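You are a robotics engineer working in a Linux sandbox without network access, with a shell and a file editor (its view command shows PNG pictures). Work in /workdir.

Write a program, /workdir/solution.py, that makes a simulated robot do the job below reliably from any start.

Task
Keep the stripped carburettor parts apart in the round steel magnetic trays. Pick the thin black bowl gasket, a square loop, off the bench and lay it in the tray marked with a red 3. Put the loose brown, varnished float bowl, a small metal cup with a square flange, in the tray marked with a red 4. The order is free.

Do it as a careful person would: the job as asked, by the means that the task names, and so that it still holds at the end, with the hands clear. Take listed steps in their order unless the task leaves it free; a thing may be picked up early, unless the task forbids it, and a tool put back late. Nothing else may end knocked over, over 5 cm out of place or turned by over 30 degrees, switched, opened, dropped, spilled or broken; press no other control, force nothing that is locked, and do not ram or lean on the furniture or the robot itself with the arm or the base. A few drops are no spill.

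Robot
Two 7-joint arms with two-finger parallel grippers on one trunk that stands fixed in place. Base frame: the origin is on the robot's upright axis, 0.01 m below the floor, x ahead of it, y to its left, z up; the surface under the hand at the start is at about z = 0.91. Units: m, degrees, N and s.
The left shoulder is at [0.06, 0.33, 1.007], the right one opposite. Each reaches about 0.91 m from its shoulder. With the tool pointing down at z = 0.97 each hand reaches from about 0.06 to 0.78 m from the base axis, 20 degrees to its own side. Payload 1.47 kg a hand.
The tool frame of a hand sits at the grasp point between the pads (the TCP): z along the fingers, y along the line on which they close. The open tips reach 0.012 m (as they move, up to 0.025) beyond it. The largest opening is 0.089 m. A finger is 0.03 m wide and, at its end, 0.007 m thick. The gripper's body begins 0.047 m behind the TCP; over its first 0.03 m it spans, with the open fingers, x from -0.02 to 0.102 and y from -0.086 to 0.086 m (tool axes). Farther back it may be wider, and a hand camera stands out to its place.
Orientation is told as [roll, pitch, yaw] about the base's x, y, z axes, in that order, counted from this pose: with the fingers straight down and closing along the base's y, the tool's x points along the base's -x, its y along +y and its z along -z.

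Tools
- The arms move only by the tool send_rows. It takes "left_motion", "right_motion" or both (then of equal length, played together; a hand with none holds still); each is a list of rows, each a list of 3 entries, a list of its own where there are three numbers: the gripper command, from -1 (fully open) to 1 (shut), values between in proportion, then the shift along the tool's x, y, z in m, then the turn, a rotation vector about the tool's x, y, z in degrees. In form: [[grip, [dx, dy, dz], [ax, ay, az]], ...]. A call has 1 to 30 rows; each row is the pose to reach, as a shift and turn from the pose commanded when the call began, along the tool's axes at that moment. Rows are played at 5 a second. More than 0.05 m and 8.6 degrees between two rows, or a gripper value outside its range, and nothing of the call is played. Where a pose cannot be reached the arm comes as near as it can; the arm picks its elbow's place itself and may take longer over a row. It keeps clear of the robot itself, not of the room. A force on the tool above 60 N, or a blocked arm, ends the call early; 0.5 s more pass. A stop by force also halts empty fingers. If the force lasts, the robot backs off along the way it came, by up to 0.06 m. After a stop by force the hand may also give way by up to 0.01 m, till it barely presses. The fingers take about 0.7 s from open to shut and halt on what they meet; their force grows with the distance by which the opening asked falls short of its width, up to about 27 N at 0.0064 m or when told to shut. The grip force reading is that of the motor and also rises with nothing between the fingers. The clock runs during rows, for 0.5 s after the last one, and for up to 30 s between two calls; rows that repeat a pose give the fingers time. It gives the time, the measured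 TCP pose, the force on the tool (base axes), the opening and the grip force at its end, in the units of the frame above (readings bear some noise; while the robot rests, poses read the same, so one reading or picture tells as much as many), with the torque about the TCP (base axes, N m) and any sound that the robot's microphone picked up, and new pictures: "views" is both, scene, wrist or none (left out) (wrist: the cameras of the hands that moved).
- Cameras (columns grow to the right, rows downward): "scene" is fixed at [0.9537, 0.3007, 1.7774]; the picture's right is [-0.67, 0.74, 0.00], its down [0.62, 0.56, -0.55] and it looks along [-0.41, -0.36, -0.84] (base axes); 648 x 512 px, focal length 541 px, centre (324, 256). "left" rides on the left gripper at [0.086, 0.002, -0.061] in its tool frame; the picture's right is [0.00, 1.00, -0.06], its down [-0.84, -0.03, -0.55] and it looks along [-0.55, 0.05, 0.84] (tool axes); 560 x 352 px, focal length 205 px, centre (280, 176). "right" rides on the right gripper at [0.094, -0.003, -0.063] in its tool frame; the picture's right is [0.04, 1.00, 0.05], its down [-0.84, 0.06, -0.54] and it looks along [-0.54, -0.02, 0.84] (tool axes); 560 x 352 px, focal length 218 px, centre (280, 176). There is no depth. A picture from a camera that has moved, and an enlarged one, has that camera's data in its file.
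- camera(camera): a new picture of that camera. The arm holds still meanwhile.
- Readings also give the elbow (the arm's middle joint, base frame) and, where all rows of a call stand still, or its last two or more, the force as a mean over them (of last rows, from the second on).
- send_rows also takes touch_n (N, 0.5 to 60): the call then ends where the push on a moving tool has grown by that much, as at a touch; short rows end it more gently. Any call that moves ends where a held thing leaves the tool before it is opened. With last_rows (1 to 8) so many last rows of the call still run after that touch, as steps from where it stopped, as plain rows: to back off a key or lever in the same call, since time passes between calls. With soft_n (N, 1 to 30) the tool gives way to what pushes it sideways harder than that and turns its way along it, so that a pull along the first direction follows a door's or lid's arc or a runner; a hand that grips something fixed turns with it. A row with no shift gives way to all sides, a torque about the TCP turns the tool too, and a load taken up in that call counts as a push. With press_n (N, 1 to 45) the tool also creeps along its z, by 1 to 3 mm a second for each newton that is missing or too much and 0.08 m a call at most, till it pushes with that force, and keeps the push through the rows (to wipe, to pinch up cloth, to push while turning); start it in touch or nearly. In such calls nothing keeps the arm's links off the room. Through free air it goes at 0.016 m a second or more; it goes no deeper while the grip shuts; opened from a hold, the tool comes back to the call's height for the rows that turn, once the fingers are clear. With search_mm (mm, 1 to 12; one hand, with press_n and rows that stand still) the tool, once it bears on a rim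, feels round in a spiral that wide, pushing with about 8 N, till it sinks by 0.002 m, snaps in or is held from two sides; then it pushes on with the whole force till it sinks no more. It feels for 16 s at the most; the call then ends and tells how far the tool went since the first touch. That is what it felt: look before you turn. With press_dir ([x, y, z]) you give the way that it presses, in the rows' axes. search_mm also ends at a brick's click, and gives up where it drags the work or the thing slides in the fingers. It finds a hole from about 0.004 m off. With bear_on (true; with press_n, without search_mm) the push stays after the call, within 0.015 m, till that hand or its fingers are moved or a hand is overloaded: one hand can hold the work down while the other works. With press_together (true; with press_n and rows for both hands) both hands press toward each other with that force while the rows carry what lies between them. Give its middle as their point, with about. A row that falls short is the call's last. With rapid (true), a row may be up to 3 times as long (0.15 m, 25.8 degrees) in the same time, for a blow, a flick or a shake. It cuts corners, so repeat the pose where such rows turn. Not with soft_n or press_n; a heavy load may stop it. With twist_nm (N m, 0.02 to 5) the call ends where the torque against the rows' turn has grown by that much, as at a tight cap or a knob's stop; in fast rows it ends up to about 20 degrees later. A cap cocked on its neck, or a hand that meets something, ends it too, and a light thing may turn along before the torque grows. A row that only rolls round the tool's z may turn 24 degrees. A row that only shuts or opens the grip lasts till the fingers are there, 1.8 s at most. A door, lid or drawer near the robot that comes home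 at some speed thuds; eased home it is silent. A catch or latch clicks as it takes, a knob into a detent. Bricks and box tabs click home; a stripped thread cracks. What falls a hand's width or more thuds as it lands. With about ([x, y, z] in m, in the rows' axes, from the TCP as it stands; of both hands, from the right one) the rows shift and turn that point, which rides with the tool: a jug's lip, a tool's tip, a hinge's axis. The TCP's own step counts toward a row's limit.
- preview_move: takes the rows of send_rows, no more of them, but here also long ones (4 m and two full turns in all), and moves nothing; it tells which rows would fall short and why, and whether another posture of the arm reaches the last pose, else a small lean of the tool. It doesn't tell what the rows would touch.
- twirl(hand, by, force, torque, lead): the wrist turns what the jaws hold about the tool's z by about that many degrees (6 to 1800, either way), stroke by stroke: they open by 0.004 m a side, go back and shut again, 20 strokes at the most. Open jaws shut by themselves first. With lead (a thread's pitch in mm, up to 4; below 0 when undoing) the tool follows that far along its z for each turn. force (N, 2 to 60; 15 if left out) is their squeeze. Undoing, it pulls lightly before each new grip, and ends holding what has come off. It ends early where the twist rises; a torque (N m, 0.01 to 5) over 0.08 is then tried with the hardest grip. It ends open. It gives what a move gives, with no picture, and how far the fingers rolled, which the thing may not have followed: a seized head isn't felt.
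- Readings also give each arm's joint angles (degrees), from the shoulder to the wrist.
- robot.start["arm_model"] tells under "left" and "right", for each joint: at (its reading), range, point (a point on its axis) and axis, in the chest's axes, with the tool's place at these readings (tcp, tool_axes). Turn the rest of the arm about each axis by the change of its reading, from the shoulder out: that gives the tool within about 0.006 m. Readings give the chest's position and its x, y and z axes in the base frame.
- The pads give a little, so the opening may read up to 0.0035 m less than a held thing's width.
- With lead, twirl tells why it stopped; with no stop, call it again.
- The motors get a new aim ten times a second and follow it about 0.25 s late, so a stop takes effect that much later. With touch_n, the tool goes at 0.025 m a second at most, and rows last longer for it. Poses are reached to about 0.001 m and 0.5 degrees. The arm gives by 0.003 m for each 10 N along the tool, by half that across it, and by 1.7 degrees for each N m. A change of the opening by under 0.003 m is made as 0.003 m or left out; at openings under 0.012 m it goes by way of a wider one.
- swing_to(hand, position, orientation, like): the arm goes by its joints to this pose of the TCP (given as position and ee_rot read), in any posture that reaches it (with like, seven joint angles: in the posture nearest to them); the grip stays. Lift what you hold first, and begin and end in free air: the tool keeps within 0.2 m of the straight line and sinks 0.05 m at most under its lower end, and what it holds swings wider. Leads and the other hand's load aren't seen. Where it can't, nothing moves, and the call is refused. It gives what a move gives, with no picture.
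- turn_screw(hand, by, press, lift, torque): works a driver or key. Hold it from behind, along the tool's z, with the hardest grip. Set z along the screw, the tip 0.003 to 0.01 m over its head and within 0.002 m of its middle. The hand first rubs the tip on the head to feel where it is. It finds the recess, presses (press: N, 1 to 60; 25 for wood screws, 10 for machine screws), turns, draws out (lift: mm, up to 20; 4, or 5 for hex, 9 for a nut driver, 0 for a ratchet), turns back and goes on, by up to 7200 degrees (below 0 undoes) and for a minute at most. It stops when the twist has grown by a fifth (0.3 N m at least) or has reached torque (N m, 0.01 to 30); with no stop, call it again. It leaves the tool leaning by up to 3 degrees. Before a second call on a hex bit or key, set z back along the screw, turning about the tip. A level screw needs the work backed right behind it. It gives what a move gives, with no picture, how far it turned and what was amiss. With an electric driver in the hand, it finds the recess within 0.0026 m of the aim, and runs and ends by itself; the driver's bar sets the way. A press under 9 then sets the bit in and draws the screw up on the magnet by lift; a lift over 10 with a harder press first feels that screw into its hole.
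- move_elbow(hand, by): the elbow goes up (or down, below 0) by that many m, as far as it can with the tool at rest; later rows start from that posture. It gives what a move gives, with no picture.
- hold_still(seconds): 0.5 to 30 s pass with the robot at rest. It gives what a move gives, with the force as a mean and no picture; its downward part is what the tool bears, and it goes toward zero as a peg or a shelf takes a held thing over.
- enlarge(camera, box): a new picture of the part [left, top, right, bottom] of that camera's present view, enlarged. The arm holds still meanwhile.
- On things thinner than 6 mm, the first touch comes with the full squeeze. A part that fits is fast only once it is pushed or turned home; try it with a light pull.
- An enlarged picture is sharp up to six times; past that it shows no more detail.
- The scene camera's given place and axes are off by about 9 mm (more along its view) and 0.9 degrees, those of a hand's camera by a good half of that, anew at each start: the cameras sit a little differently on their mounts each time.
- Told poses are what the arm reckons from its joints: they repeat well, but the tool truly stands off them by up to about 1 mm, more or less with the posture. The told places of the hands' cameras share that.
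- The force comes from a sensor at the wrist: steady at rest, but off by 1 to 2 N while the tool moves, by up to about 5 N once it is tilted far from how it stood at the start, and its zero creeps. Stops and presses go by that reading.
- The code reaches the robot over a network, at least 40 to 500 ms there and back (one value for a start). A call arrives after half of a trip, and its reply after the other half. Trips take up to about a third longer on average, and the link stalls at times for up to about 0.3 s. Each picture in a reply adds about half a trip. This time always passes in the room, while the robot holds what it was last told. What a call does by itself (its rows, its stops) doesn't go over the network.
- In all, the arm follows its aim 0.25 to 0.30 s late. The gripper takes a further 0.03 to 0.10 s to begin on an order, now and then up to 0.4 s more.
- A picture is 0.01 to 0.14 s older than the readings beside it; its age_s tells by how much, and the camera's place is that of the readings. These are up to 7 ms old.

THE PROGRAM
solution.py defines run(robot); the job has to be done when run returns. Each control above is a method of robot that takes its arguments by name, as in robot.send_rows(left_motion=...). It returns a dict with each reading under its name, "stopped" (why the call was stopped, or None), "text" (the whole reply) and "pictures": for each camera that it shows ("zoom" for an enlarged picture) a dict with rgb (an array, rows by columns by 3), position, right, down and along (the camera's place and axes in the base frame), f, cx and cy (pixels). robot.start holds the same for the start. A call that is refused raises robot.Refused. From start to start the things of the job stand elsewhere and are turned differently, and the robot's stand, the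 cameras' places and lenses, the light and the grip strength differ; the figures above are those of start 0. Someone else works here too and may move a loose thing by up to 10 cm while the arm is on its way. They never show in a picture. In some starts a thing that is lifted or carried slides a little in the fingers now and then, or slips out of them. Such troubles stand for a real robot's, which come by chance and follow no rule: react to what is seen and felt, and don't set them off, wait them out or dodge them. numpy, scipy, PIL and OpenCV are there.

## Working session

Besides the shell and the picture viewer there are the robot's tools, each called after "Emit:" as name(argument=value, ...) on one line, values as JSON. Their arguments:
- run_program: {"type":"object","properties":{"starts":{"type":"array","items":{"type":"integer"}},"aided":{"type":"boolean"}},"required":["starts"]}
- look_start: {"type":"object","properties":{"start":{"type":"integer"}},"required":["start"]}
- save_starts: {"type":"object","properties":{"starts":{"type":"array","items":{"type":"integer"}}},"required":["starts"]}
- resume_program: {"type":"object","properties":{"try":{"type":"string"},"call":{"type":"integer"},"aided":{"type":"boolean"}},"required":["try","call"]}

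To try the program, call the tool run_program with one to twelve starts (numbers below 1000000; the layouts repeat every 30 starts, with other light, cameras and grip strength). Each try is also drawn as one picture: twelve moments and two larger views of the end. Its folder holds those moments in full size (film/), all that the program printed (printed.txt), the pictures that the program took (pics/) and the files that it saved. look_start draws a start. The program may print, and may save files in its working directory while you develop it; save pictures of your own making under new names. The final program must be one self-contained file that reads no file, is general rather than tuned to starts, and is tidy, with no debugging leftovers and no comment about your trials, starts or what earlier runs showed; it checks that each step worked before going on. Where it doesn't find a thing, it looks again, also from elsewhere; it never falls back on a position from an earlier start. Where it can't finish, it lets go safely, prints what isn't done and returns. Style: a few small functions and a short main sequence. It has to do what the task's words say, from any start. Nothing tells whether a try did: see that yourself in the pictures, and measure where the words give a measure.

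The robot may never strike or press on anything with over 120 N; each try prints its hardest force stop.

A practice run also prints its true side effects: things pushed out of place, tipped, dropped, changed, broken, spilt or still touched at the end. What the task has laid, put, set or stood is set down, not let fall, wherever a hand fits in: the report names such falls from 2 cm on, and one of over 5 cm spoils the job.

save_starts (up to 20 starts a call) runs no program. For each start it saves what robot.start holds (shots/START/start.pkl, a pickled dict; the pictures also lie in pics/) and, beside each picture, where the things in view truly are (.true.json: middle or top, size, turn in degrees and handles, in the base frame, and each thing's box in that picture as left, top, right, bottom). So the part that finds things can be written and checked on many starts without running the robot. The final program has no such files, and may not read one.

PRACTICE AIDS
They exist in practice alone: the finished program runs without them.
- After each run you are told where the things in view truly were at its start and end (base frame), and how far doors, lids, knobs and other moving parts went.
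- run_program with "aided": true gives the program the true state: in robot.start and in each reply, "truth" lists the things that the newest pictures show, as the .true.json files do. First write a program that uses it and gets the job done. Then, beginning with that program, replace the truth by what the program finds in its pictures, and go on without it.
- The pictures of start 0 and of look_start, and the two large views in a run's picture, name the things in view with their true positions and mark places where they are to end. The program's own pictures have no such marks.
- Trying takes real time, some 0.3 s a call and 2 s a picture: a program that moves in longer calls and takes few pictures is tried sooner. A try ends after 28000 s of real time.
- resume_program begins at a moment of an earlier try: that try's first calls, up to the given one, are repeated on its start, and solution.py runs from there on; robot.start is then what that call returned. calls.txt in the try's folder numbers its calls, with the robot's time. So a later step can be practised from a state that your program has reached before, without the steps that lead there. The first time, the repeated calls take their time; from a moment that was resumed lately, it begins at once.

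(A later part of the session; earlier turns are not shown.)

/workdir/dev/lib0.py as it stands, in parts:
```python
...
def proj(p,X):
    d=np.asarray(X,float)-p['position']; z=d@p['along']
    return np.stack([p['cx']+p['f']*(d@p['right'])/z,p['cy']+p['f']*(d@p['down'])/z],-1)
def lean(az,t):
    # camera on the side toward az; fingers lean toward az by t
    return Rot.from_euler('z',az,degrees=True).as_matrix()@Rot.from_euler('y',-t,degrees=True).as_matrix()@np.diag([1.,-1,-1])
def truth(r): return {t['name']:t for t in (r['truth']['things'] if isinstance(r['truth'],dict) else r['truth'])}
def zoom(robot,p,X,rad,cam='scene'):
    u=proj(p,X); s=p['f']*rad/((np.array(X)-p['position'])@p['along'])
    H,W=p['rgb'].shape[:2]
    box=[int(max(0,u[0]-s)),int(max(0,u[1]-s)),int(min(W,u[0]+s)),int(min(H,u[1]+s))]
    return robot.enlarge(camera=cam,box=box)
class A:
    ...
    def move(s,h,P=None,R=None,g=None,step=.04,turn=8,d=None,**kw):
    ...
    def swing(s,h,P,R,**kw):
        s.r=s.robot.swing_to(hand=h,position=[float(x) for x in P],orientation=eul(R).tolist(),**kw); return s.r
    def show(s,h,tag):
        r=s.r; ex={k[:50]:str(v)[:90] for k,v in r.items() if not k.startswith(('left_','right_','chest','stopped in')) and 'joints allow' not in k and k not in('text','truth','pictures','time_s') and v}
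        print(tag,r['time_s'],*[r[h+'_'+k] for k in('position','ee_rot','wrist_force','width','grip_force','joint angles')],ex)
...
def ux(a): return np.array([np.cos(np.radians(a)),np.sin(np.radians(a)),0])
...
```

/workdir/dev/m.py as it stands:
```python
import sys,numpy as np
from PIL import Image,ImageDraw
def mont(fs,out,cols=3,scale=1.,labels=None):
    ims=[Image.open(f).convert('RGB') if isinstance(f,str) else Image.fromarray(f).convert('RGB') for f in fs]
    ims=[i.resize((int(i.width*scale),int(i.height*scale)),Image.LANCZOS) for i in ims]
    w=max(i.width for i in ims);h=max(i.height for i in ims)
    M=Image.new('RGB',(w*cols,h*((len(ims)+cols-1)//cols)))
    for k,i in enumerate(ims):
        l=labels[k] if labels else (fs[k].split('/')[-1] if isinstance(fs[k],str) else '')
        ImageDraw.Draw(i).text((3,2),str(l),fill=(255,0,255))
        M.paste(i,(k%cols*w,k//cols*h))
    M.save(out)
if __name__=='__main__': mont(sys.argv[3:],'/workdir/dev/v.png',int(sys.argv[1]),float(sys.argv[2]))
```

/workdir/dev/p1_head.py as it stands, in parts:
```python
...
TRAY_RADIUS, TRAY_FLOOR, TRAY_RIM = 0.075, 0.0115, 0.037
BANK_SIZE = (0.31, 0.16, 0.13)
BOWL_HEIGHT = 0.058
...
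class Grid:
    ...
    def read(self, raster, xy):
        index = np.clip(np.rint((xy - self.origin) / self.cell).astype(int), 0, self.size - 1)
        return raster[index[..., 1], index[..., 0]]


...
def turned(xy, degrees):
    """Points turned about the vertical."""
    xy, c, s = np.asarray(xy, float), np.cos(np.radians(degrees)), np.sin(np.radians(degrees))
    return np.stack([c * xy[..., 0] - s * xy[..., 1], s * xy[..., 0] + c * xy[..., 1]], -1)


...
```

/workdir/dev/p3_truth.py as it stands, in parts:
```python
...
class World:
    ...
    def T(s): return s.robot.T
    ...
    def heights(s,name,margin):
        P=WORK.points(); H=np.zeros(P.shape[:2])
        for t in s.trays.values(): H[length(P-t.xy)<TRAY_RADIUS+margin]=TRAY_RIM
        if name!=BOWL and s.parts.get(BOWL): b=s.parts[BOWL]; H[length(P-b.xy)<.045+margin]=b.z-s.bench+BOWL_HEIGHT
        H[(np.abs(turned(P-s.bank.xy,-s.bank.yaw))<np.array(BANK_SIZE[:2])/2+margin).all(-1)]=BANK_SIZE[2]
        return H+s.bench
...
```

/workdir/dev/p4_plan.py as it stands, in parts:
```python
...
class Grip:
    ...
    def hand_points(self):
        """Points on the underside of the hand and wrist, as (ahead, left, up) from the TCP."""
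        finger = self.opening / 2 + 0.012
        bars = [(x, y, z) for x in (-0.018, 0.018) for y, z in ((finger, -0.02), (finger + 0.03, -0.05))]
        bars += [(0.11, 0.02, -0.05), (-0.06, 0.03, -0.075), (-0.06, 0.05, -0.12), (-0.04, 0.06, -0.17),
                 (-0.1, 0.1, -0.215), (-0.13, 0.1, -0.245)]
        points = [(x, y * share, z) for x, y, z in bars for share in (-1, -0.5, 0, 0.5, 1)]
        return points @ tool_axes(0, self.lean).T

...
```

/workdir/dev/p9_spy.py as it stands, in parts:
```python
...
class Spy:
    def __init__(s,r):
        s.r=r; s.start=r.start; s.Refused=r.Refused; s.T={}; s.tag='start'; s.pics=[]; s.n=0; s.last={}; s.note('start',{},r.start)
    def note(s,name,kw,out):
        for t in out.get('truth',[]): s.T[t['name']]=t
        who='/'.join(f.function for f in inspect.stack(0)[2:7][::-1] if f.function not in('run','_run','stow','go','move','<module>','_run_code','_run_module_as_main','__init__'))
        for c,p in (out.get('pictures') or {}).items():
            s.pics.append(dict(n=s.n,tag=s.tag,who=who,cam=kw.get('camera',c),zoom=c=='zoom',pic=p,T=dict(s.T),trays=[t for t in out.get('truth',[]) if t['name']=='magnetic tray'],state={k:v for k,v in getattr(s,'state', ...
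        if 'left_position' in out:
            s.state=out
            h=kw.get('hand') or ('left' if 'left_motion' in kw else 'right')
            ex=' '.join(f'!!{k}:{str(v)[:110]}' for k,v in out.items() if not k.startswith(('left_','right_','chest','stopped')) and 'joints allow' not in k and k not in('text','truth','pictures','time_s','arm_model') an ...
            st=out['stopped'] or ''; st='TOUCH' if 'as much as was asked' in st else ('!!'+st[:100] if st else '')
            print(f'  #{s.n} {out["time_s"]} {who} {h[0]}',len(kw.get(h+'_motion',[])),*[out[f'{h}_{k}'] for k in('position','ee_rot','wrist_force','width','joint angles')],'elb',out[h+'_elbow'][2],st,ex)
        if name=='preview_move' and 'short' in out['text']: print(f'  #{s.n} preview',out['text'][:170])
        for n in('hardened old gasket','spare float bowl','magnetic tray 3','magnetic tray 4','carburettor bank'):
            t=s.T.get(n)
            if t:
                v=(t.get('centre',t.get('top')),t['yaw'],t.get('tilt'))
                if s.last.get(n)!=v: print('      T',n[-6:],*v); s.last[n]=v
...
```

```bash
cd /workdir; sed -i "s/s.last={}; s.note/s.last={}; s.state=r.start; s.note/; s/getattr(s,'state',out)/(out if 'left_position' in out else s.state)/" dev/p9_spy.py
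cat dev/p1_head.py dev/p2_arm.py dev/p3_truth.py dev/p4_plan.py dev/p5_act.py dev/p9_spy.py > solution.py
cat > dev/mock.py <<'E'
# kinematics-free mock: smoke test of solution.py (aided build). usage: mock.py starts...
import sys,pickle,json,runpy,os,copy,numpy as np
from scipy.spatial.transform import Rotation as Rot
R0=np.diag([-1.,1,-1])
class Mock:
    class Refused(Exception): pass
    def __init__(s,n):
        s.start=pickle.load(open(f'/workdir/shots/{n}/start.pkl','rb')); s.T={}
        for c in('scene','left','right'):
            for t in json.load(open(f'/workdir/shots/{n}/pics/000_{c}.true.json'))['things']: s.T[t['name']]=t
        s.start['truth']=copy.deepcopy(list(s.T.values())); s.st={k:v for k,v in s.start.items() if k not in('pictures','arm_model')}; s.held=None; s.bench=s.T['hardened old gasket']['foot_top_z'][0]
    def out(s,stop=None): return dict(s.st,stopped=stop,truth=copy.deepcopy(list(s.T.values())))
    def swing_to(s,hand,position,orientation,like=None): s.st[hand+'_position']=position; s.st[hand+'_ee_rot']=orientation; return s.out()
    def camera(s,camera): return {'pictures':{camera:s.start['pictures'][camera]}}
    def enlarge(s,camera,box): json.dumps(box); return {'pictures':{'zoom':s.start['pictures'][camera]}}
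    def preview_move(s,**k): json.dumps(k); assert all(len(v)<=30 for v in k.values()); return {'text':'every row is in reach'}
    def send_rows(s,touch_n=None,**k):
        json.dumps(k); h='left' if 'left_motion' in k else 'right'; p=np.array(s.st[h+'_position']); Q=Rot.from_euler('xyz',s.st[h+'_ee_rot'],degrees=True).as_matrix()@R0; a,b=p,Q; stop=None
        assert len(k[h+'_motion'])<=30
        for g,d,r in k[h+'_motion']:
            a2=p+Q@d; b2=Q@Rot.from_rotvec(r,degrees=True).as_matrix(); assert np.linalg.norm(a2-a)<.05 and Rot.from_matrix(b.T@b2).magnitude()<np.radians(8.6); a,b=a2,b2
        fl=s.bench+(.034 if s.held and 'bowl' in s.held['name'] else .029)+.0115*any(np.linalg.norm(a[:2]-s.T[f'magnetic tray {n}']['top'][:2])<.06 for n in(3,4))
        if touch_n and a[2]<fl: a[2]=fl; stop='as much as was asked'
        if s.held:
            yaw=Rot.from_matrix(b@Q.T); s.held['centre']=(a+yaw.apply(s.held['centre']-p)).round(3).tolist(); s.held['yaw']+=round(yaw.as_rotvec(degrees=True)[2])
        if g>.9 and not s.held:
            for n in('hardened old gasket','spare float bowl'):
                if np.linalg.norm(a-s.T[n]['centre'])<.06: s.held=s.T[n]; s.w=.003 if 'gas' in n else .06
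        if g<=.9: s.held=None
        s.st[h+'_width']=s.w if s.held else round((1-g)/2*.0888,4)
        s.st[h+'_position']=a.round(4).tolist(); s.st[h+'_ee_rot']=Rot.from_matrix(b@R0).as_euler('xyz',degrees=True).round(1).tolist(); return s.out(stop)
os.makedirs('/tmp/mock',exist_ok=True); os.chdir('/tmp/mock')
for n in sys.argv[1:]:
    runpy.run_path('/workdir/solution.py')['run'](Mock(n)); print('==',n,flush=True); os.system("grep -v -E '^  +(#|T)' log.txt")
E
python3 dev/mock.py 0 5 7 10 15 16 23 28 29
```

```text
== 0
PLAN gasket [ 0.462 -0.174] 18 left lean 36 head 18 -40 gc 0.0 goal [0.876 0.096] str 0.63 maxlift 0.096 cpu 0.3
PLAN float bowl [ 0.356 -0.074] 97 right lean 25 head 7 10 gc 0.0 goal [ 0.801 -0.094] str 0.616 maxlift 0.05 cpu 0.2
== 5
PLAN gasket [ 0.565 -0.12 ] -176 right lean 40 head 4 39 gc 0.0 goal [0.847 0.005] str 0.638 maxlift 0.05 cpu 0.3
PLAN float bowl [0.231 0.011] 80 right lean 25 head -10 5 gc 0.0 goal [ 0.834 -0.155] str 0.631 maxlift 0.05 cpu 0.2
== 7
PLAN gasket [0.322 0.135] 15 left lean 30 head 15 10 gc 0.0 goal [0.847 0.583] str 0.627 maxlift 0.071 cpu 0.3
PLAN float bowl [0.514 0.088] -17 left lean 20 head -107 -14 gc 0.0 goal [0.817 0.363] str 0.618 maxlift 0.05 cpu 0.2
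== 10
PLAN gasket [0.381 0.088] -13 left lean 30 head -13 -11 gc 0.0 goal [0.873 0.294] str 0.615 maxlift 0.05 cpu 0.3
PLAN float bowl [ 0.767 -0.258] 96 NONE cpu 0.1
PLAN float bowl [ 0.767 -0.258] 96 right lean 25 head 6 8 gc 0.0 goal [0.45 0.  ] str 0.374 maxlift 0.018 cpu 0.2
PLAN float bowl [0.45 0.  ] 98 NONE cpu 0.1
PLAN float bowl [0.45 0.  ] 98 right lean 25 head 8 8 gc 0.0 goal [0.45 0.  ] str 0.374 maxlift 0.018 cpu 0.2
PLAN float bowl [0.45 0.  ] 98 NONE cpu 0.1
PLAN float bowl [0.45 0.  ] 98 right lean 25 head 8 8 gc 0.0 goal [0.45 0.  ] str 0.374 maxlift 0.018 cpu 0.2
PLAN float bowl [0.45 0.  ] 98 NONE cpu 0.1
PLAN float bowl [0.45 0.  ] 98 right lean 25 head 8 8 gc 0.0 goal [0.45 0.  ] str 0.374 maxlift 0.018 cpu 0.2
PLAN float bowl [0.45 0.  ] 98 NONE cpu 0.1
PLAN float bowl [0.45 0.  ] 98 right lean 25 head 8 8 gc 0.0 goal [0.45 0.  ] str 0.374 maxlift 0.018 cpu 0.2
PLAN float bowl [0.45 0.  ] 98 NONE cpu 0.1
PLAN float bowl [0.45 0.  ] 98 right lean 25 head 8 8 gc 0.0 goal [0.45 0.  ] str 0.374 maxlift 0.018 cpu 0.2
PLAN float bowl [0.45 0.  ] 98 NONE cpu 0.1
PLAN float bowl [0.45 0.  ] 98 right lean 25 head 8 8 gc 0.0 goal [0.45 0.  ] str 0.374 maxlift 0.018 cpu 0.2
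PLAN float bowl [0.45 0.  ] 98 NONE cpu 0.1
PLAN float bowl [0.45 0.  ] 98 right lean 25 head 8 8 gc 0.0 goal [0.45 0.  ] str 0.374 maxlift 0.018 cpu 0.2
== 15
PLAN gasket [ 0.45  -0.077] -163 right lean 42 head 107 52 gc 0.0 goal [ 0.879 -0.035] str 0.64 maxlift 0.05 cpu 0.3
PLAN float bowl [0.31  0.004] -39 right lean 30 head 51 18 gc 0.0 goal [ 0.858 -0.192] str 0.625 maxlift 0.05 cpu 0.2
== 16
PLAN gasket [0.298 0.312] 173 left lean 20 head -97 -60 gc 0.0 goal [0.745 0.187] str 0.613 maxlift 0.081 cpu 0.3
PLAN float bowl [0.257 0.068] 32 right lean 25 head 122 59 gc 0.0 goal [0.746 0.018] str 0.621 maxlift 0.05 cpu 0.2
== 23
PLAN gasket [ 0.371 -0.078] 139 left lean 25 head -41 -51 gc 0.0 goal [0.845 0.179] str 0.634 maxlift 0.084 cpu 0.3
PLAN float bowl [0.417 0.036] -114 left lean 38 head -24 -21 gc 0.0 goal [0.856 0.02 ] str 0.638 maxlift 0.05 cpu 0.2
== 28
PLAN gasket [0.377 0.012] 61 left lean 33 head -29 -12 gc 0.0 goal [0.854 0.047] str 0.634 maxlift 0.053 cpu 0.3
PLAN float bowl [ 0.648 -0.098] 52 right lean 33 head 52 24 gc 1.5 goal [ 0.852 -0.106] str 0.626 maxlift 0.05 cpu 0.2
== 29
PLAN gasket [ 0.349 -0.028] -180 left lean 25 head 0 0 gc 0.0 goal [0.841 0.111] str 0.632 maxlift 0.05 cpu 0.3
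PLAN float bowl [ 0.402 -0.133] -123 left lean 15 head -33 5 gc 0.0 goal [ 0.604 -0.054] str 0.563 maxlift 0.05 cpu 0.2
```

```bash
cd /workdir; cat > /tmp/a.py <<'E'
import json,sys; sys.path.insert(0,'dev')
from lib0 import *
def load(f): return {k:np.array(v) for k,v in json.load(open(f)).items()}
def hit(p,u,v,P,n):
    d=p['along']+(u-p['cx'])/p['f']*p['right']+(v-p['cy'])/p['f']*p['down']; return p['position']+d*((P-p['position'])@n)/(d@n)
p=load('runs/005_start0/pics/091_zoom.json'); R=lean(18,35); P=np.array([.52,-.1,1.22])
for nm,u,v,y in [('box low',389,175,-.018),('box back',431,124,-.018),('box f',365,157,-.018),('tipn',251,277,0),('tipf',215,250,0),('body low',322,184,-.04),('barrel',432,64,0)]:
    print(nm,(R.T@(hit(p,u,v,P+R[:,1]*y,R[:,1])-P)).round(3))
p=load('runs/009_start0/pics/024_right.json'); R=lean(-16,37); P=np.array([0.8674, 0.0991, 0.9492])
for nm,u,v in [('hub',268,77),('hubb',252,68),('fore',225,57),('fore2',170,58),('fore3',140,52),('elbow',100,72)]:
    X=hit(p,u,v,P+R[:,1]*.01,R[:,1]); print(nm,(R.T@(X-P)).round(3),X.round(3))
E
python3 /tmp/a.py
cat dev/lib0.py > solution.py; cat >> solution.py <<'E'
def run(robot):
    a=A(robot); h='right'; T=truth(robot.start); c=np.array(T['carburettor bank']['centre'])
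    a.swing('left',[.42,.45,1.2],lean(15,30),like=[-15,-50,0,140,0,60,0])
    a.swing(h,[.45,-.33,1.15],lean(0,30),like=[0,-50,0,140,0,60,0])
    a.move('left',[.555,.17,1.25],lean(-10,33),views='wrist'); zoom(robot,a.r['pictures']['left'],c,.12,'left');a.move('left',[.42,.45,1.2],lean(15,30))
    P=c-ux(104)*.27;P[2]=1.1; a.move(h,P,lean(-76,0)); P[2]=.975; a.move(h,P,lean(-76,-25),views='wrist'); a.show(h,'x'); zoom(robot,a.r['pictures'][h],c-.15*ux(104),.085,h)
    a.move(h,d=.12*Z); c=np.array(T[B]['centre'])
    for az in (97,142):
        P=c-ux(az)*.13;P[2]=1.05; a.move(h,P,lean(az-180,-10)); P[2]=.975; a.move(h,P,lean(az-180,-35),views='wrist'); a.show(h,'x'); zoom(robot,a.r['pictures'][h],c,.045,h); a.move(h,d=.08*Z)
E
```

```text
box low [-0.052 -0.018 -0.073]
box back [-0.056 -0.018 -0.112]
box f [-0.034 -0.018 -0.073]
tipn [-0.017  0.     0.028]
tipf [0.012 0.    0.026]
body low [-0.02  -0.04  -0.043]
barrel [-0.038  0.    -0.147]
hub [-0.092  0.01  -0.217] [0.669 0.146 1.067]
hubb [-0.108  0.01  -0.249] [0.637 0.155 1.083]
fore [-0.138  0.01  -0.295] [0.588 0.169 1.102]
fore2 [-0.221  0.01  -0.352] [0.492 0.196 1.097]
fore3 [-0.254  0.01  -0.387] [0.445 0.21  1.106]
elbow [-0.335  0.01  -0.406] [0.372 0.231 1.072]
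```

Emit:
run_program(starts=[0], aided=true)

```text
start 0: the program ran to its end; ended at 29 s after 17 calls; force stops 0; side effects: none; picture: runs/011_start0/film.png
truly, at the start (base frame, m): hardened old gasket middle [0.462, -0.174, 0.911], turned 18.0 degrees; magnetic tray 3 top [0.876, 0.096, 0.921], turned -79.0 degrees; spare float bowl middle [0.356, -0.074, 0.939], turned 97.0 degrees; magnetic tray 4 top [0.801, -0.094, 0.921], turned -77.0 degrees; choke lever middle [0.567, 0.16, 0.984], turned to -0.0 degrees (shut 0.0, open 72.0); throttle lever middle [0.616, 0.16, 1.011], turned to -0.0 degrees (shut 0.0, open 55.0); steel washer middle [0.528, -0.22, 0.911], turned -119.0 degrees; steel washer middle [0.524, -0.27, 0.911], turned -51.0 degrees; carburettor bank middle [0.597, 0.158, 0.965], turned -76.0 degrees; float bowl middle [0.557, 0.109, 0.927], turned -76.0 degrees; float bowl middle [0.538, 0.181, 0.927], turned -76.0 degrees; top cover middle [0.649, 0.132, 1.014], turned -76.0 degrees; top cover middle [0.631, 0.205, 1.014], turned -76.0 degrees; float bowl middle [0.576, 0.036, 0.927], turned -76.0 degrees; top cover middle [0.668, 0.06, 1.014], turned -76.0 degrees; float bowl middle [0.519, 0.254, 0.927], turned -76.0 degrees
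truly, at the end (base frame, m): hardened old gasket middle [0.462, -0.174, 0.911], turned 18.0 degrees; magnetic tray 3 top [0.876, 0.096, 0.921], turned -79.0 degrees; spare float bowl middle [0.356, -0.074, 0.939], turned 97.0 degrees; magnetic tray 4 top [0.801, -0.094, 0.921], turned -77.0 degrees; steel washer middle [0.528, -0.22, 0.911], turned -119.0 degrees; steel washer middle [0.524, -0.27, 0.911], turned -51.0 degrees; bowl screw middle [0.587, 0.005, 0.966], turned -76.0 degrees; fourth drain screw middle [0.574, 0.011, 0.917], turned to 0.0 degrees (shut 0.0, open 360.0); float bowl middle [0.576, 0.036, 0.927], turned -76.0 degrees; steel washer middle [0.613, -0.303, 0.911], turned -67.0 degrees; bowl screw middle [0.571, 0.068, 0.966], turned -76.0 degrees; third drain screw middle [0.555, 0.084, 0.917], turned to 0.0 degrees (shut 0.0, open 360.0); top cover middle [0.668, 0.06, 1.014], turned -76.0 degrees; float bowl middle [0.557, 0.109, 0.927], turned -76.0 degrees; jet spanner middle [0.623, -0.38, 0.912], turned 3.0 degrees; top cover middle [0.612, 0.278, 1.014], turned -76.0 degrees
truly, parts that move: choke lever turns from 0 (shut) to 72 (open) degrees: -0 at the start, -0 to -0 on the way, -0 at the end; throttle lever turns from 0 (shut) to 55 (open) degrees: -0 at the start, -0 to -0 on the way, -0 at the end; fourth drain screw turns from 0 (shut) to 360 (open) degrees: 0 at the start, 0 to 0 on the way, 0 at the end; third drain screw turns from 0 (shut) to 360 (open) degrees: 0 at the start, 0 to 0 on the way, 0 at the end
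x 17.4 [0.6623, -0.1041, 0.9745] [0.1, -24.8, 103.6] [0.3, -0.3, 1.0] 0.0888 0.0 [0.9, 36.3, 17.1, 69.8, 15.3, 75.2, 87.2] {}
x 22.9 [0.3723, -0.2029, 0.9751] [0.0, -35.2, 96.6] [0.1, 0.1, 1.7] 0.0888 0.0 [-2.1, -25.9, 2.1, 145.0, 38.4, 70.5, 66.7] {}
x 27.7 [0.4579, -0.1542, 0.9755] [-0.2, -35.2, 141.9] [0.1, -1.1, 2.0] 0.0888 0.1 [1.7, 10.7, 8.7, 104.7, 24.2, 89.4, 43.2] {}
```

```bash
cd /workdir; cat > /tmp/a.py <<'E'
import json,sys,glob; sys.path.insert(0,'dev')
from lib0 import *
from m import mont
from PIL import Image
fs=sorted(glob.glob('runs/011_start0/pics/*zoom.png')); ims=[]
def load(f): d={k:np.array(v) for k,v in json.load(open(f[:-3]+'json')).items()}; d['rgb']=np.array(Image.open(f).convert('RGB')); return d
def draw(p,X,c,yaw,col=(255,0,0)):
    X=np.array(X); W=c+np.outer(X[:,0],ux(yaw))+np.outer(X[:,1],ux(yaw+90))+np.outer(X[:,2],Z)
    cv2.polylines(p['rgb'],[np.int32(proj(p,W)*16)],True,col,1,cv2.LINE_AA,4)
for i,f in enumerate(fs):
    p=load(f)
    if i<2:
        for a in (.14,-.14): draw(p,[(a,y,z) for y,z in [(-.085,0),(-.085,.04),(-.07,.09),(-.045,.13),(.045,.13),(.07,.09),(.085,.04),(.085,0)]],np.array([.597,.158,.91]),-76)
    else:
        c=np.array([.356,-.074,.91])
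        draw(p,[(-.037,-.033,0),(.037,-.033,0),(.037,.03,0),(0,.033,0),(-.037,.03,0)],c,97)
        draw(p,[(-.03,-.024,.03),(.03,-.024,.03),(.03,.018,.03),(-.03,.018,.03)],c,97,(0,255,0))
        draw(p,[(0,0,0),(0,0,.058)],c,97,(0,0,255))
    ims.append(p['rgb'])
mont(ims,'dev/v.png',2,1.3)
E
python3 /tmp/a.py
```

```text
(no output)
```

View /workdir/dev/v.png

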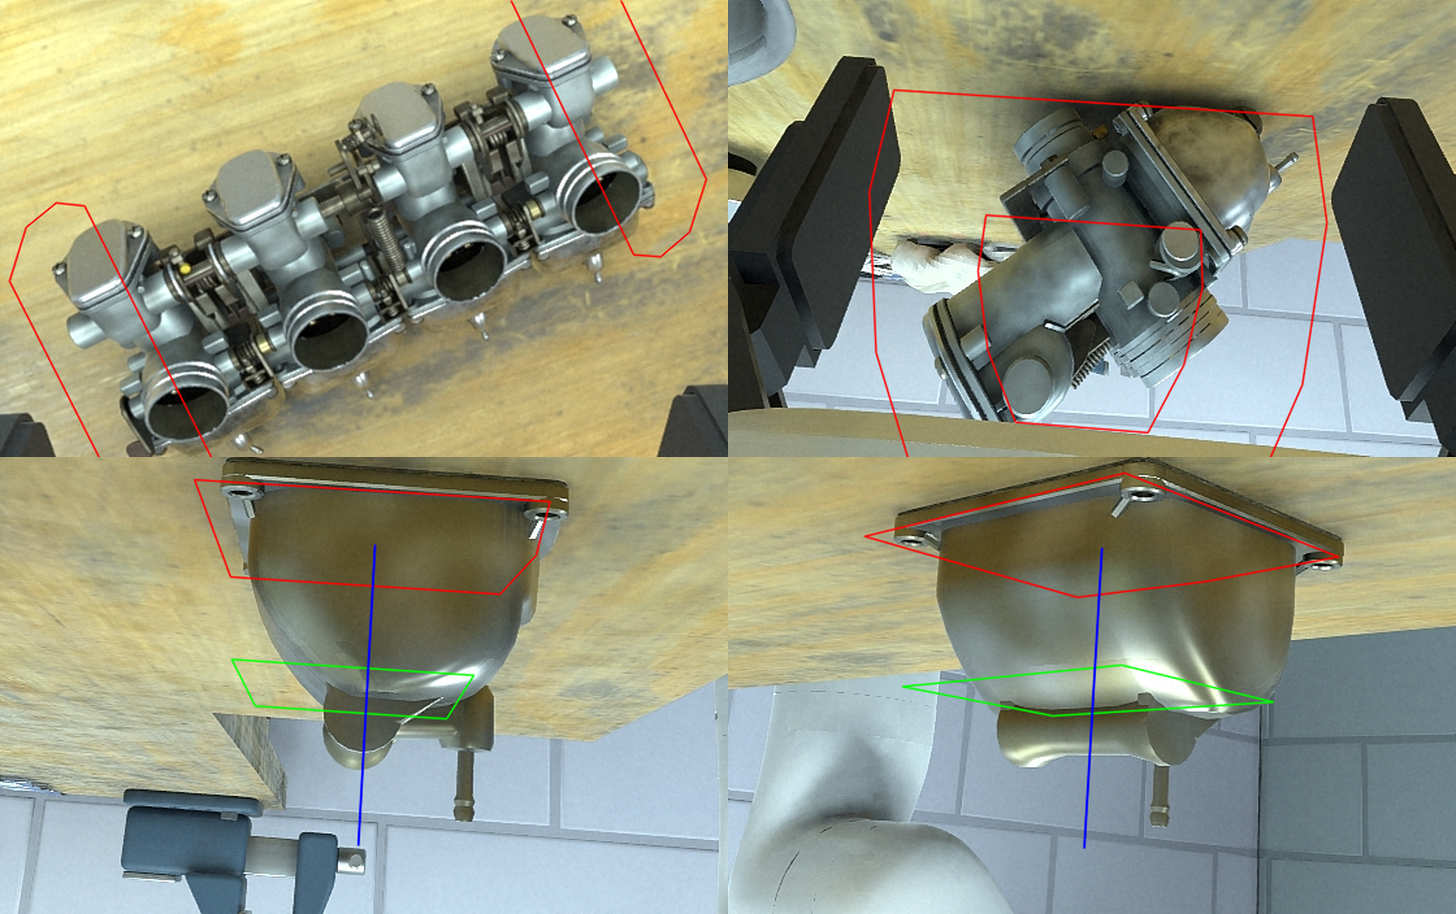

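```bash
cd /workdir
python3 - <<'E'
s=open('dev/p1_head.py').read()
s=s.replace("BANK_SIZE = (0.31, 0.16, 0.13)","BANK_HALF_LENGTH = 0.15\nBANK_PROFILE = ((0.03, 0.045, 0.066, 0.085, 0.086), (0.128, 0.122, 0.085, 0.03, 0.0))  # half width, height")
open('dev/p1_head.py','w').write(s)
s=open('dev/p3_truth.py').read()
s=s.replace("        H[(np.abs(turned(P-s.bank.xy,-s.bank.yaw))<np.array(BANK_SIZE[:2])/2+margin).all(-1)]=BANK_SIZE[2]","        Q=np.abs(turned(P-s.bank.xy,-s.bank.yaw))-margin; H=np.maximum(H,np.interp(Q[...,1],*BANK_PROFILE)*(Q[...,0]<BANK_HALF_LENGTH))")
open('dev/p3_truth.py','w').write(s)
s=open('dev/p4_plan.py').read()
s=s.replace("""(-0.06, 0.03, -0.075), (-0.06, 0.05, -0.12), (-0.04, 0.06, -0.17),
                 (-0.1, 0.1, -0.215), (-0.13, 0.1, -0.245)]""","""(-0.053, 0.02, -0.073), (-0.056, 0.02, -0.113), (-0.025, 0.05, -0.1),
                 (-0.035, 0.055, -0.15), (-0.095, 0.09, -0.215), (-0.125, 0.09, -0.245)]""")
open('dev/p4_plan.py','w').write(s)
E
cat > dev/sum.sh <<'E'
for d in /workdir/runs/$1_*; do echo "== $d"; grep -E -v '^  +(#|T)' $d/log.txt; grep '!!' $d/log.txt | sed -E 's/ \[.*elb//' | cut -c1-200; echo "previews short: $(grep -c preview $d/log.txt) minelb $(grep -o 'elb [0-9.]*' $d/log.txt | sort | head -1)"; done
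E
cat dev/p1_head.py dev/p2_arm.py dev/p3_truth.py dev/p4_plan.py dev/p5_act.py dev/p9_spy.py > solution.py; python3 dev/mock.py $(seq 0 29) | grep -B2 -A2 -E 'NONE|Error|: '
```

```text
== 10
PLAN gasket [0.381 0.088] -13 left lean 30 head -13 -11 gc 0.0 goal [0.873 0.294] str 0.615 maxlift 0.05 cpu 0.3
PLAN float bowl [ 0.767 -0.258] 96 NONE cpu 0.1
PLAN float bowl [ 0.767 -0.258] 96 right lean 25 head 6 8 gc 0.0 goal [0.45 0.  ] str 0.374 maxlift 0.018 cpu 0.2
PLAN float bowl [0.45 0.  ] 98 left lean 38 head 8 -2 gc 0.0 goal [0.871 0.069] str 0.644 maxlift 0.05 cpu 0.2
```

Emit:
run_program(starts=[0,10,15,23], aided=true)

```text
start 0: the program ran to its end; ended at 67 s after 57 calls; force stops 0; side effects: none; picture: runs/012_start0/film.png
truly, at the start (base frame, m): hardened old gasket middle [0.462, -0.174, 0.911], turned 18.0 degrees; magnetic tray 3 top [0.876, 0.096, 0.921], turned -79.0 degrees; spare float bowl middle [0.356, -0.074, 0.939], turned 97.0 degrees; magnetic tray 4 top [0.801, -0.094, 0.921], turned -77.0 degrees; choke lever middle [0.567, 0.16, 0.984], turned to -0.0 degrees (shut 0.0, open 72.0); throttle lever middle [0.616, 0.16, 1.011], turned to -0.0 degrees (shut 0.0, open 55.0); steel washer middle [0.528, -0.22, 0.911], turned -119.0 degrees; steel washer middle [0.524, -0.27, 0.911], turned -51.0 degrees; carburettor bank middle [0.597, 0.158, 0.965], turned -76.0 degrees; float bowl middle [0.557, 0.109, 0.927], turned -76.0 degrees; float bowl middle [0.538, 0.181, 0.927], turned -76.0 degrees; top cover middle [0.649, 0.132, 1.014], turned -76.0 degrees; top cover middle [0.631, 0.205, 1.014], turned -76.0 degrees; float bowl middle [0.576, 0.036, 0.927], turned -76.0 degrees; top cover middle [0.668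, 0.06, 1.014], turned -76.0 degrees; float bowl middle [0.519, 0.254, 0.927], turned -76.0 degrees
truly, at the end (base frame, m): hardened old gasket middle [0.877, 0.1, 0.922], turned 82.0 degrees; magnetic tray 3 top [0.877, 0.099, 0.921], turned -80.0 degrees; spare float bowl middle [0.802, -0.094, 0.95], turned 100.0 degrees; magnetic tray 4 top [0.801, -0.094, 0.921], turned -77.0 degrees; top cover middle [0.612, 0.278, 1.014], turned -76.0 degrees; float bowl middle [0.519, 0.254, 0.927], turned -76.0 degrees; steel washer middle [0.524, -0.27, 0.911], turned -51.0 degrees; top cover middle [0.631, 0.205, 1.014], turned -76.0 degrees; choke lever middle [0.567, 0.16, 0.984], turned to -0.0 degrees (shut 0.0, open 72.0); throttle lever middle [0.616, 0.16, 1.011], turned to -0.0 degrees (shut 0.0, open 55.0); steel washer middle [0.528, -0.22, 0.911], turned -119.0 degrees; float bowl middle [0.538, 0.181, 0.927], turned -76.0 degrees; jet spanner middle [0.623, -0.38, 0.912], turned 3.0 degrees; steel washer middle [0.613, -0.303, 0.911], turned -67.0 degrees; carburettor bank middle [0.597, 0.158, 0.965], turned -76.0 degrees; top cover middle [0.649, 0.132, 1.014], turned -76.0 degrees
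truly, parts that move: choke lever turns from 0 (shut) to 72 (open) degrees: -0 at the start, -0 to -0 on the way, -0 at the end; throttle lever turns from 0 (shut) to 55 (open) degrees: -0 at the start, -0 to -0 on the way, -0 at the end

start 10: the program ran to its end; ended at 235 s after 183 calls; force stops 0; side effects: tray was pushed out of place; picture: runs/012_start10/film.png
truly, at the start (base frame, m): hardened old gasket middle [0.381, 0.088, 0.908], turned -13.0 degrees; magnetic tray 3 top [0.873, 0.294, 0.919], turned -42.0 degrees; spare float bowl middle [0.767, -0.258, 0.936], turned 96.0 degrees; magnetic tray 4 top [0.871, 0.069, 0.919], turned 53.0 degrees; top cover middle [0.552, 0.295, 1.011], turned -41.0 degrees; float bowl middle [0.49, 0.223, 0.925], turned -41.0 degrees; choke lever middle [0.582, 0.172, 0.981], turned to -0.0 degrees (shut 0.0, open 72.0); top cover middle [0.609, 0.245, 1.011], turned -41.0 degrees; float bowl middle [0.546, 0.173, 0.925], turned -41.0 degrees; throttle lever middle [0.623, 0.2, 1.009], turned to -0.0 degrees (shut 0.0, open 55.0); carburettor bank middle [0.608, 0.187, 0.962], turned -41.0 degrees; top cover middle [0.666, 0.196, 1.011], turned -41.0 degrees; float bowl middle [0.603, 0.124, 0.925], turned -41.0 degrees; top cover middle [0.723, 0.147, 1.011], turned -41.0 degrees; float bowl middle [0.66, 0.075, 0.925], turned -41.0 degrees
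truly, at the end (base frame, m): hardened old gasket middle [0.878, 0.279, 0.908], turned 109.0 degrees; magnetic tray 3 top [0.959, 0.263, 0.919], turned -28.0 degrees; spare float bowl middle [0.872, 0.069, 0.948], turned -92.0 degrees; magnetic tray 4 top [0.871, 0.069, 0.919], turned 53.0 degrees; top cover middle [0.552, 0.295, 1.011], turned -41.0 degrees; top cover middle [0.609, 0.245, 1.011], turned -41.0 degrees; float bowl middle [0.49, 0.223, 0.925], turned -41.0 degrees; throttle lever middle [0.623, 0.2, 1.009], turned to -0.0 degrees (shut 0.0, open 55.0); choke lever middle [0.582, 0.172, 0.981], turned to -0.0 degrees (shut 0.0, open 72.0); carburettor bank middle [0.608, 0.187, 0.962], turned -41.0 degrees; top cover middle [0.666, 0.196, 1.011], turned -41.0 degrees; float bowl middle [0.546, 0.173, 0.925], turned -41.0 degrees; rag middle [0.368, 0.597, 0.926], its own corners [[0.272, 0.597, 0.91], [0.361, 0.486, 0.91], [0.454, 0.582, 0.912], [0.388, 0.691, 0.934]], 29% lying open; magnetic tray middle [0.643, 0.539, 0.926], turned -46.0 degrees; float bowl middle [0.603, 0.124, 0.925], turned -41.0 degrees; top cover middle [0.723, 0.147, 1.011], turned -41.0 degrees
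truly, parts that move: choke lever turns from 0 (shut) to 72 (open) degrees: -0 at the start, -0 to -0 on the way, -0 at the end; throttle lever turns from 0 (shut) to 55 (open) degrees: -0 at the start, -0 to -0 on the way, -0 at the end; first drain screw turns from 0 (shut) to 360 (open) degrees: 0 at the start, 0 to 0 on the way, 0 at the end; second drain screw turns from 0 (shut) to 360 (open) degrees: 0 at the start, 0 to 0 on the way, 0 at the end; third drain screw turns from 0 (shut) to 360 (open) degrees: 0 at the start, 0 to 0 on the way, 0 at the end

start 15: the program ran to its end; ended at 67 s after 56 calls; force stops 0; side effects: none; picture: runs/012_start15/film.png
truly, at the start (base frame, m): hardened old gasket middle [0.45, -0.077, 0.897], turned -163.0 degrees; magnetic tray 3 top [0.879, -0.035, 0.908], turned -92.0 degrees; spare float bowl middle [0.31, 0.004, 0.926], turned -39.0 degrees; magnetic tray 4 top [0.858, -0.192, 0.908], turned -92.0 degrees; steel washer middle [0.456, -0.34, 0.897], turned -112.0 degrees; choke lever middle [0.604, 0.094, 0.97], turned to -0.0 degrees (shut 0.0, open 72.0); steel washer middle [0.531, -0.301, 0.897], turned -153.0 degrees; steel washer middle [0.567, -0.225, 0.897], turned -106.0 degrees; throttle lever middle [0.652, 0.082, 0.998], turned to -0.0 degrees (shut 0.0, open 55.0); float bowl middle [0.581, 0.121, 0.914], turned -89.0 degrees; float bowl middle [0.58, 0.196, 0.914], turned -89.0 degrees; carburettor bank middle [0.633, 0.084, 0.951], turned -89.0 degrees; top cover middle [0.677, 0.122, 1.0], turned -89.0 degrees; top cover middle [0.676, 0.198, 1.0], turned -89.0 degrees; float bowl middle [0.582, 0.046, 0.914], turned -89.0 degrees; cover screw middle [0.679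, 0.141, 0.994], turned -89.0 degrees
truly, at the end (base frame, m): hardened old gasket middle [0.877, -0.033, 0.909], turned -164.0 degrees; magnetic tray 3 top [0.879, -0.035, 0.908], turned -92.0 degrees; spare float bowl middle [0.858, -0.192, 0.937], turned -72.0 degrees; magnetic tray 4 top [0.858, -0.192, 0.908], turned -92.0 degrees; steel washer middle [0.456, -0.34, 0.897], turned -112.0 degrees; jet spanner middle [0.527, -0.384, 0.898], turned -71.0 degrees; steel washer middle [0.531, -0.301, 0.897], turned -153.0 degrees; cover screw middle [0.678, 0.217, 0.994], turned -89.0 degrees; steel washer middle [0.567, -0.225, 0.897], turned -106.0 degrees; top cover middle [0.676, 0.198, 1.0], turned -89.0 degrees; float bowl middle [0.58, 0.196, 0.914], turned -89.0 degrees; cover screw middle [0.678, 0.179, 0.994], turned -89.0 degrees; cover screw middle [0.679, 0.141, 0.994], turned -89.0 degrees; choke lever middle [0.604, 0.094, 0.97], turned to -0.0 degrees (shut 0.0, open 72.0); top cover middle [0.677, 0.122, 1.0], turned -89.0 degrees; float bowl middle [0.581, 0.121, 0.914], turned -89.0 degrees
truly, parts that move: choke lever turns from 0 (shut) to 72 (open) degrees: -0 at the start, -0 to -0 on the way, -0 at the end; throttle lever turns from 0 (shut) to 55 (open) degrees: -0 at the start, -0 to -0 on the way, -0 at the end; fourth drain screw turns from 0 (shut) to 360 (open) degrees: 0 at the start, 0 to 0 on the way, 0 at the end; third drain screw turns from 0 (shut) to 360 (open) degrees: 0 at the start, 0 to 0 on the way, 0 at the end

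start 23: the program ran to its end; ended at 205 s after 181 calls; force stops 0; side effects: tray was pushed out of place; picture: runs/012_start23/film.png
truly, at the start (base frame, m): hardened old gasket middle [0.371, -0.078, 0.892], turned 139.0 degrees; magnetic tray 3 top [0.845, 0.179, 0.902], turned -85.0 degrees; spare float bowl middle [0.417, 0.036, 0.92], turned -114.0 degrees; magnetic tray 4 top [0.856, 0.02, 0.902], turned -84.0 degrees; steel washer middle [0.494, -0.12, 0.892], turned -74.0 degrees; steel washer middle [0.526, -0.077, 0.892], turned -49.0 degrees; choke lever middle [0.554, 0.253, 0.965], turned to -0.0 degrees (shut 0.0, open 72.0); steel washer middle [0.569, -0.137, 0.892], turned -38.0 degrees; throttle lever middle [0.604, 0.25, 0.992], turned to -0.0 degrees (shut 0.0, open 55.0); float bowl middle [0.542, 0.201, 0.908], turned -78.0 degrees; float bowl middle [0.527, 0.275, 0.908], turned -78.0 degrees; carburettor bank middle [0.584, 0.248, 0.945], turned -78.0 degrees; jet spanner middle [0.582, -0.234, 0.893], turned 9.0 degrees; top cover middle [0.635, 0.22, 0.995], turned -78.0 degrees; top cover middle [0.62, 0.294, 0.995], turned -78.0 degrees; float bowl middle [0.557, 0.128, 0.908], turned -78.0 degrees
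truly, at the end (base frame, m): hardened old gasket middle [0.53, -0.084, 0.892], turned -17.0 degrees; magnetic tray 3 top [0.958, 0.24, 0.902], turned -122.0 degrees; spare float bowl middle [0.857, 0.019, 0.931], turned -111.0 degrees; magnetic tray 4 top [0.857, 0.02, 0.902], turned -84.0 degrees; top cover middle [0.605, 0.368, 0.995], turned -78.0 degrees; choke lever middle [0.554, 0.253, 0.965], turned to -0.0 degrees (shut 0.0, open 72.0); top cover middle [0.62, 0.294, 0.995], turned -78.0 degrees; throttle lever middle [0.604, 0.25, 0.992], turned to -0.0 degrees (shut 0.0, open 55.0); float bowl middle [0.512, 0.349, 0.908], turned -78.0 degrees; float bowl middle [0.527, 0.275, 0.908], turned -78.0 degrees; carburettor bank middle [0.584, 0.248, 0.945], turned -78.0 degrees; top cover middle [0.635, 0.22, 0.995], turned -78.0 degrees; float bowl middle [0.542, 0.201, 0.908], turned -78.0 degrees; jet spanner middle [0.582, -0.234, 0.893], turned 9.0 degrees; top cover middle [0.65, 0.147, 0.995], turned -78.0 degrees; caliper slider middle [0.568, -0.551, 0.897], slid to 0.06 (shut 0.0, open 0.15)
truly, parts that move: choke lever turns from 0 (shut) to 72 (open) degrees: -0 at the start, -0 to -0 on the way, -0 at the end; throttle lever turns from 0 (shut) to 55 (open) degrees: -0 at the start, -0 to -0 on the way, -0 at the end; caliper slider slides from 0 (shut) to 150 (open) mm: 60 at the start, 60 to 60 on the way, 60 at the end; forcing bolt turns from 0 (shut) to 360 (open) degrees: -0 at the start, -0 to -0 on the way, -0 at the end; fourth drain screw turns from 0 (shut) to 360 (open) degrees: 0 at the start, 0 to 0 on the way, 0 at the end; third drain screw turns from 0 (shut) to 360 (open) degrees: 0 at the start, 0 to 0 on the way, 0 at the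 end
```

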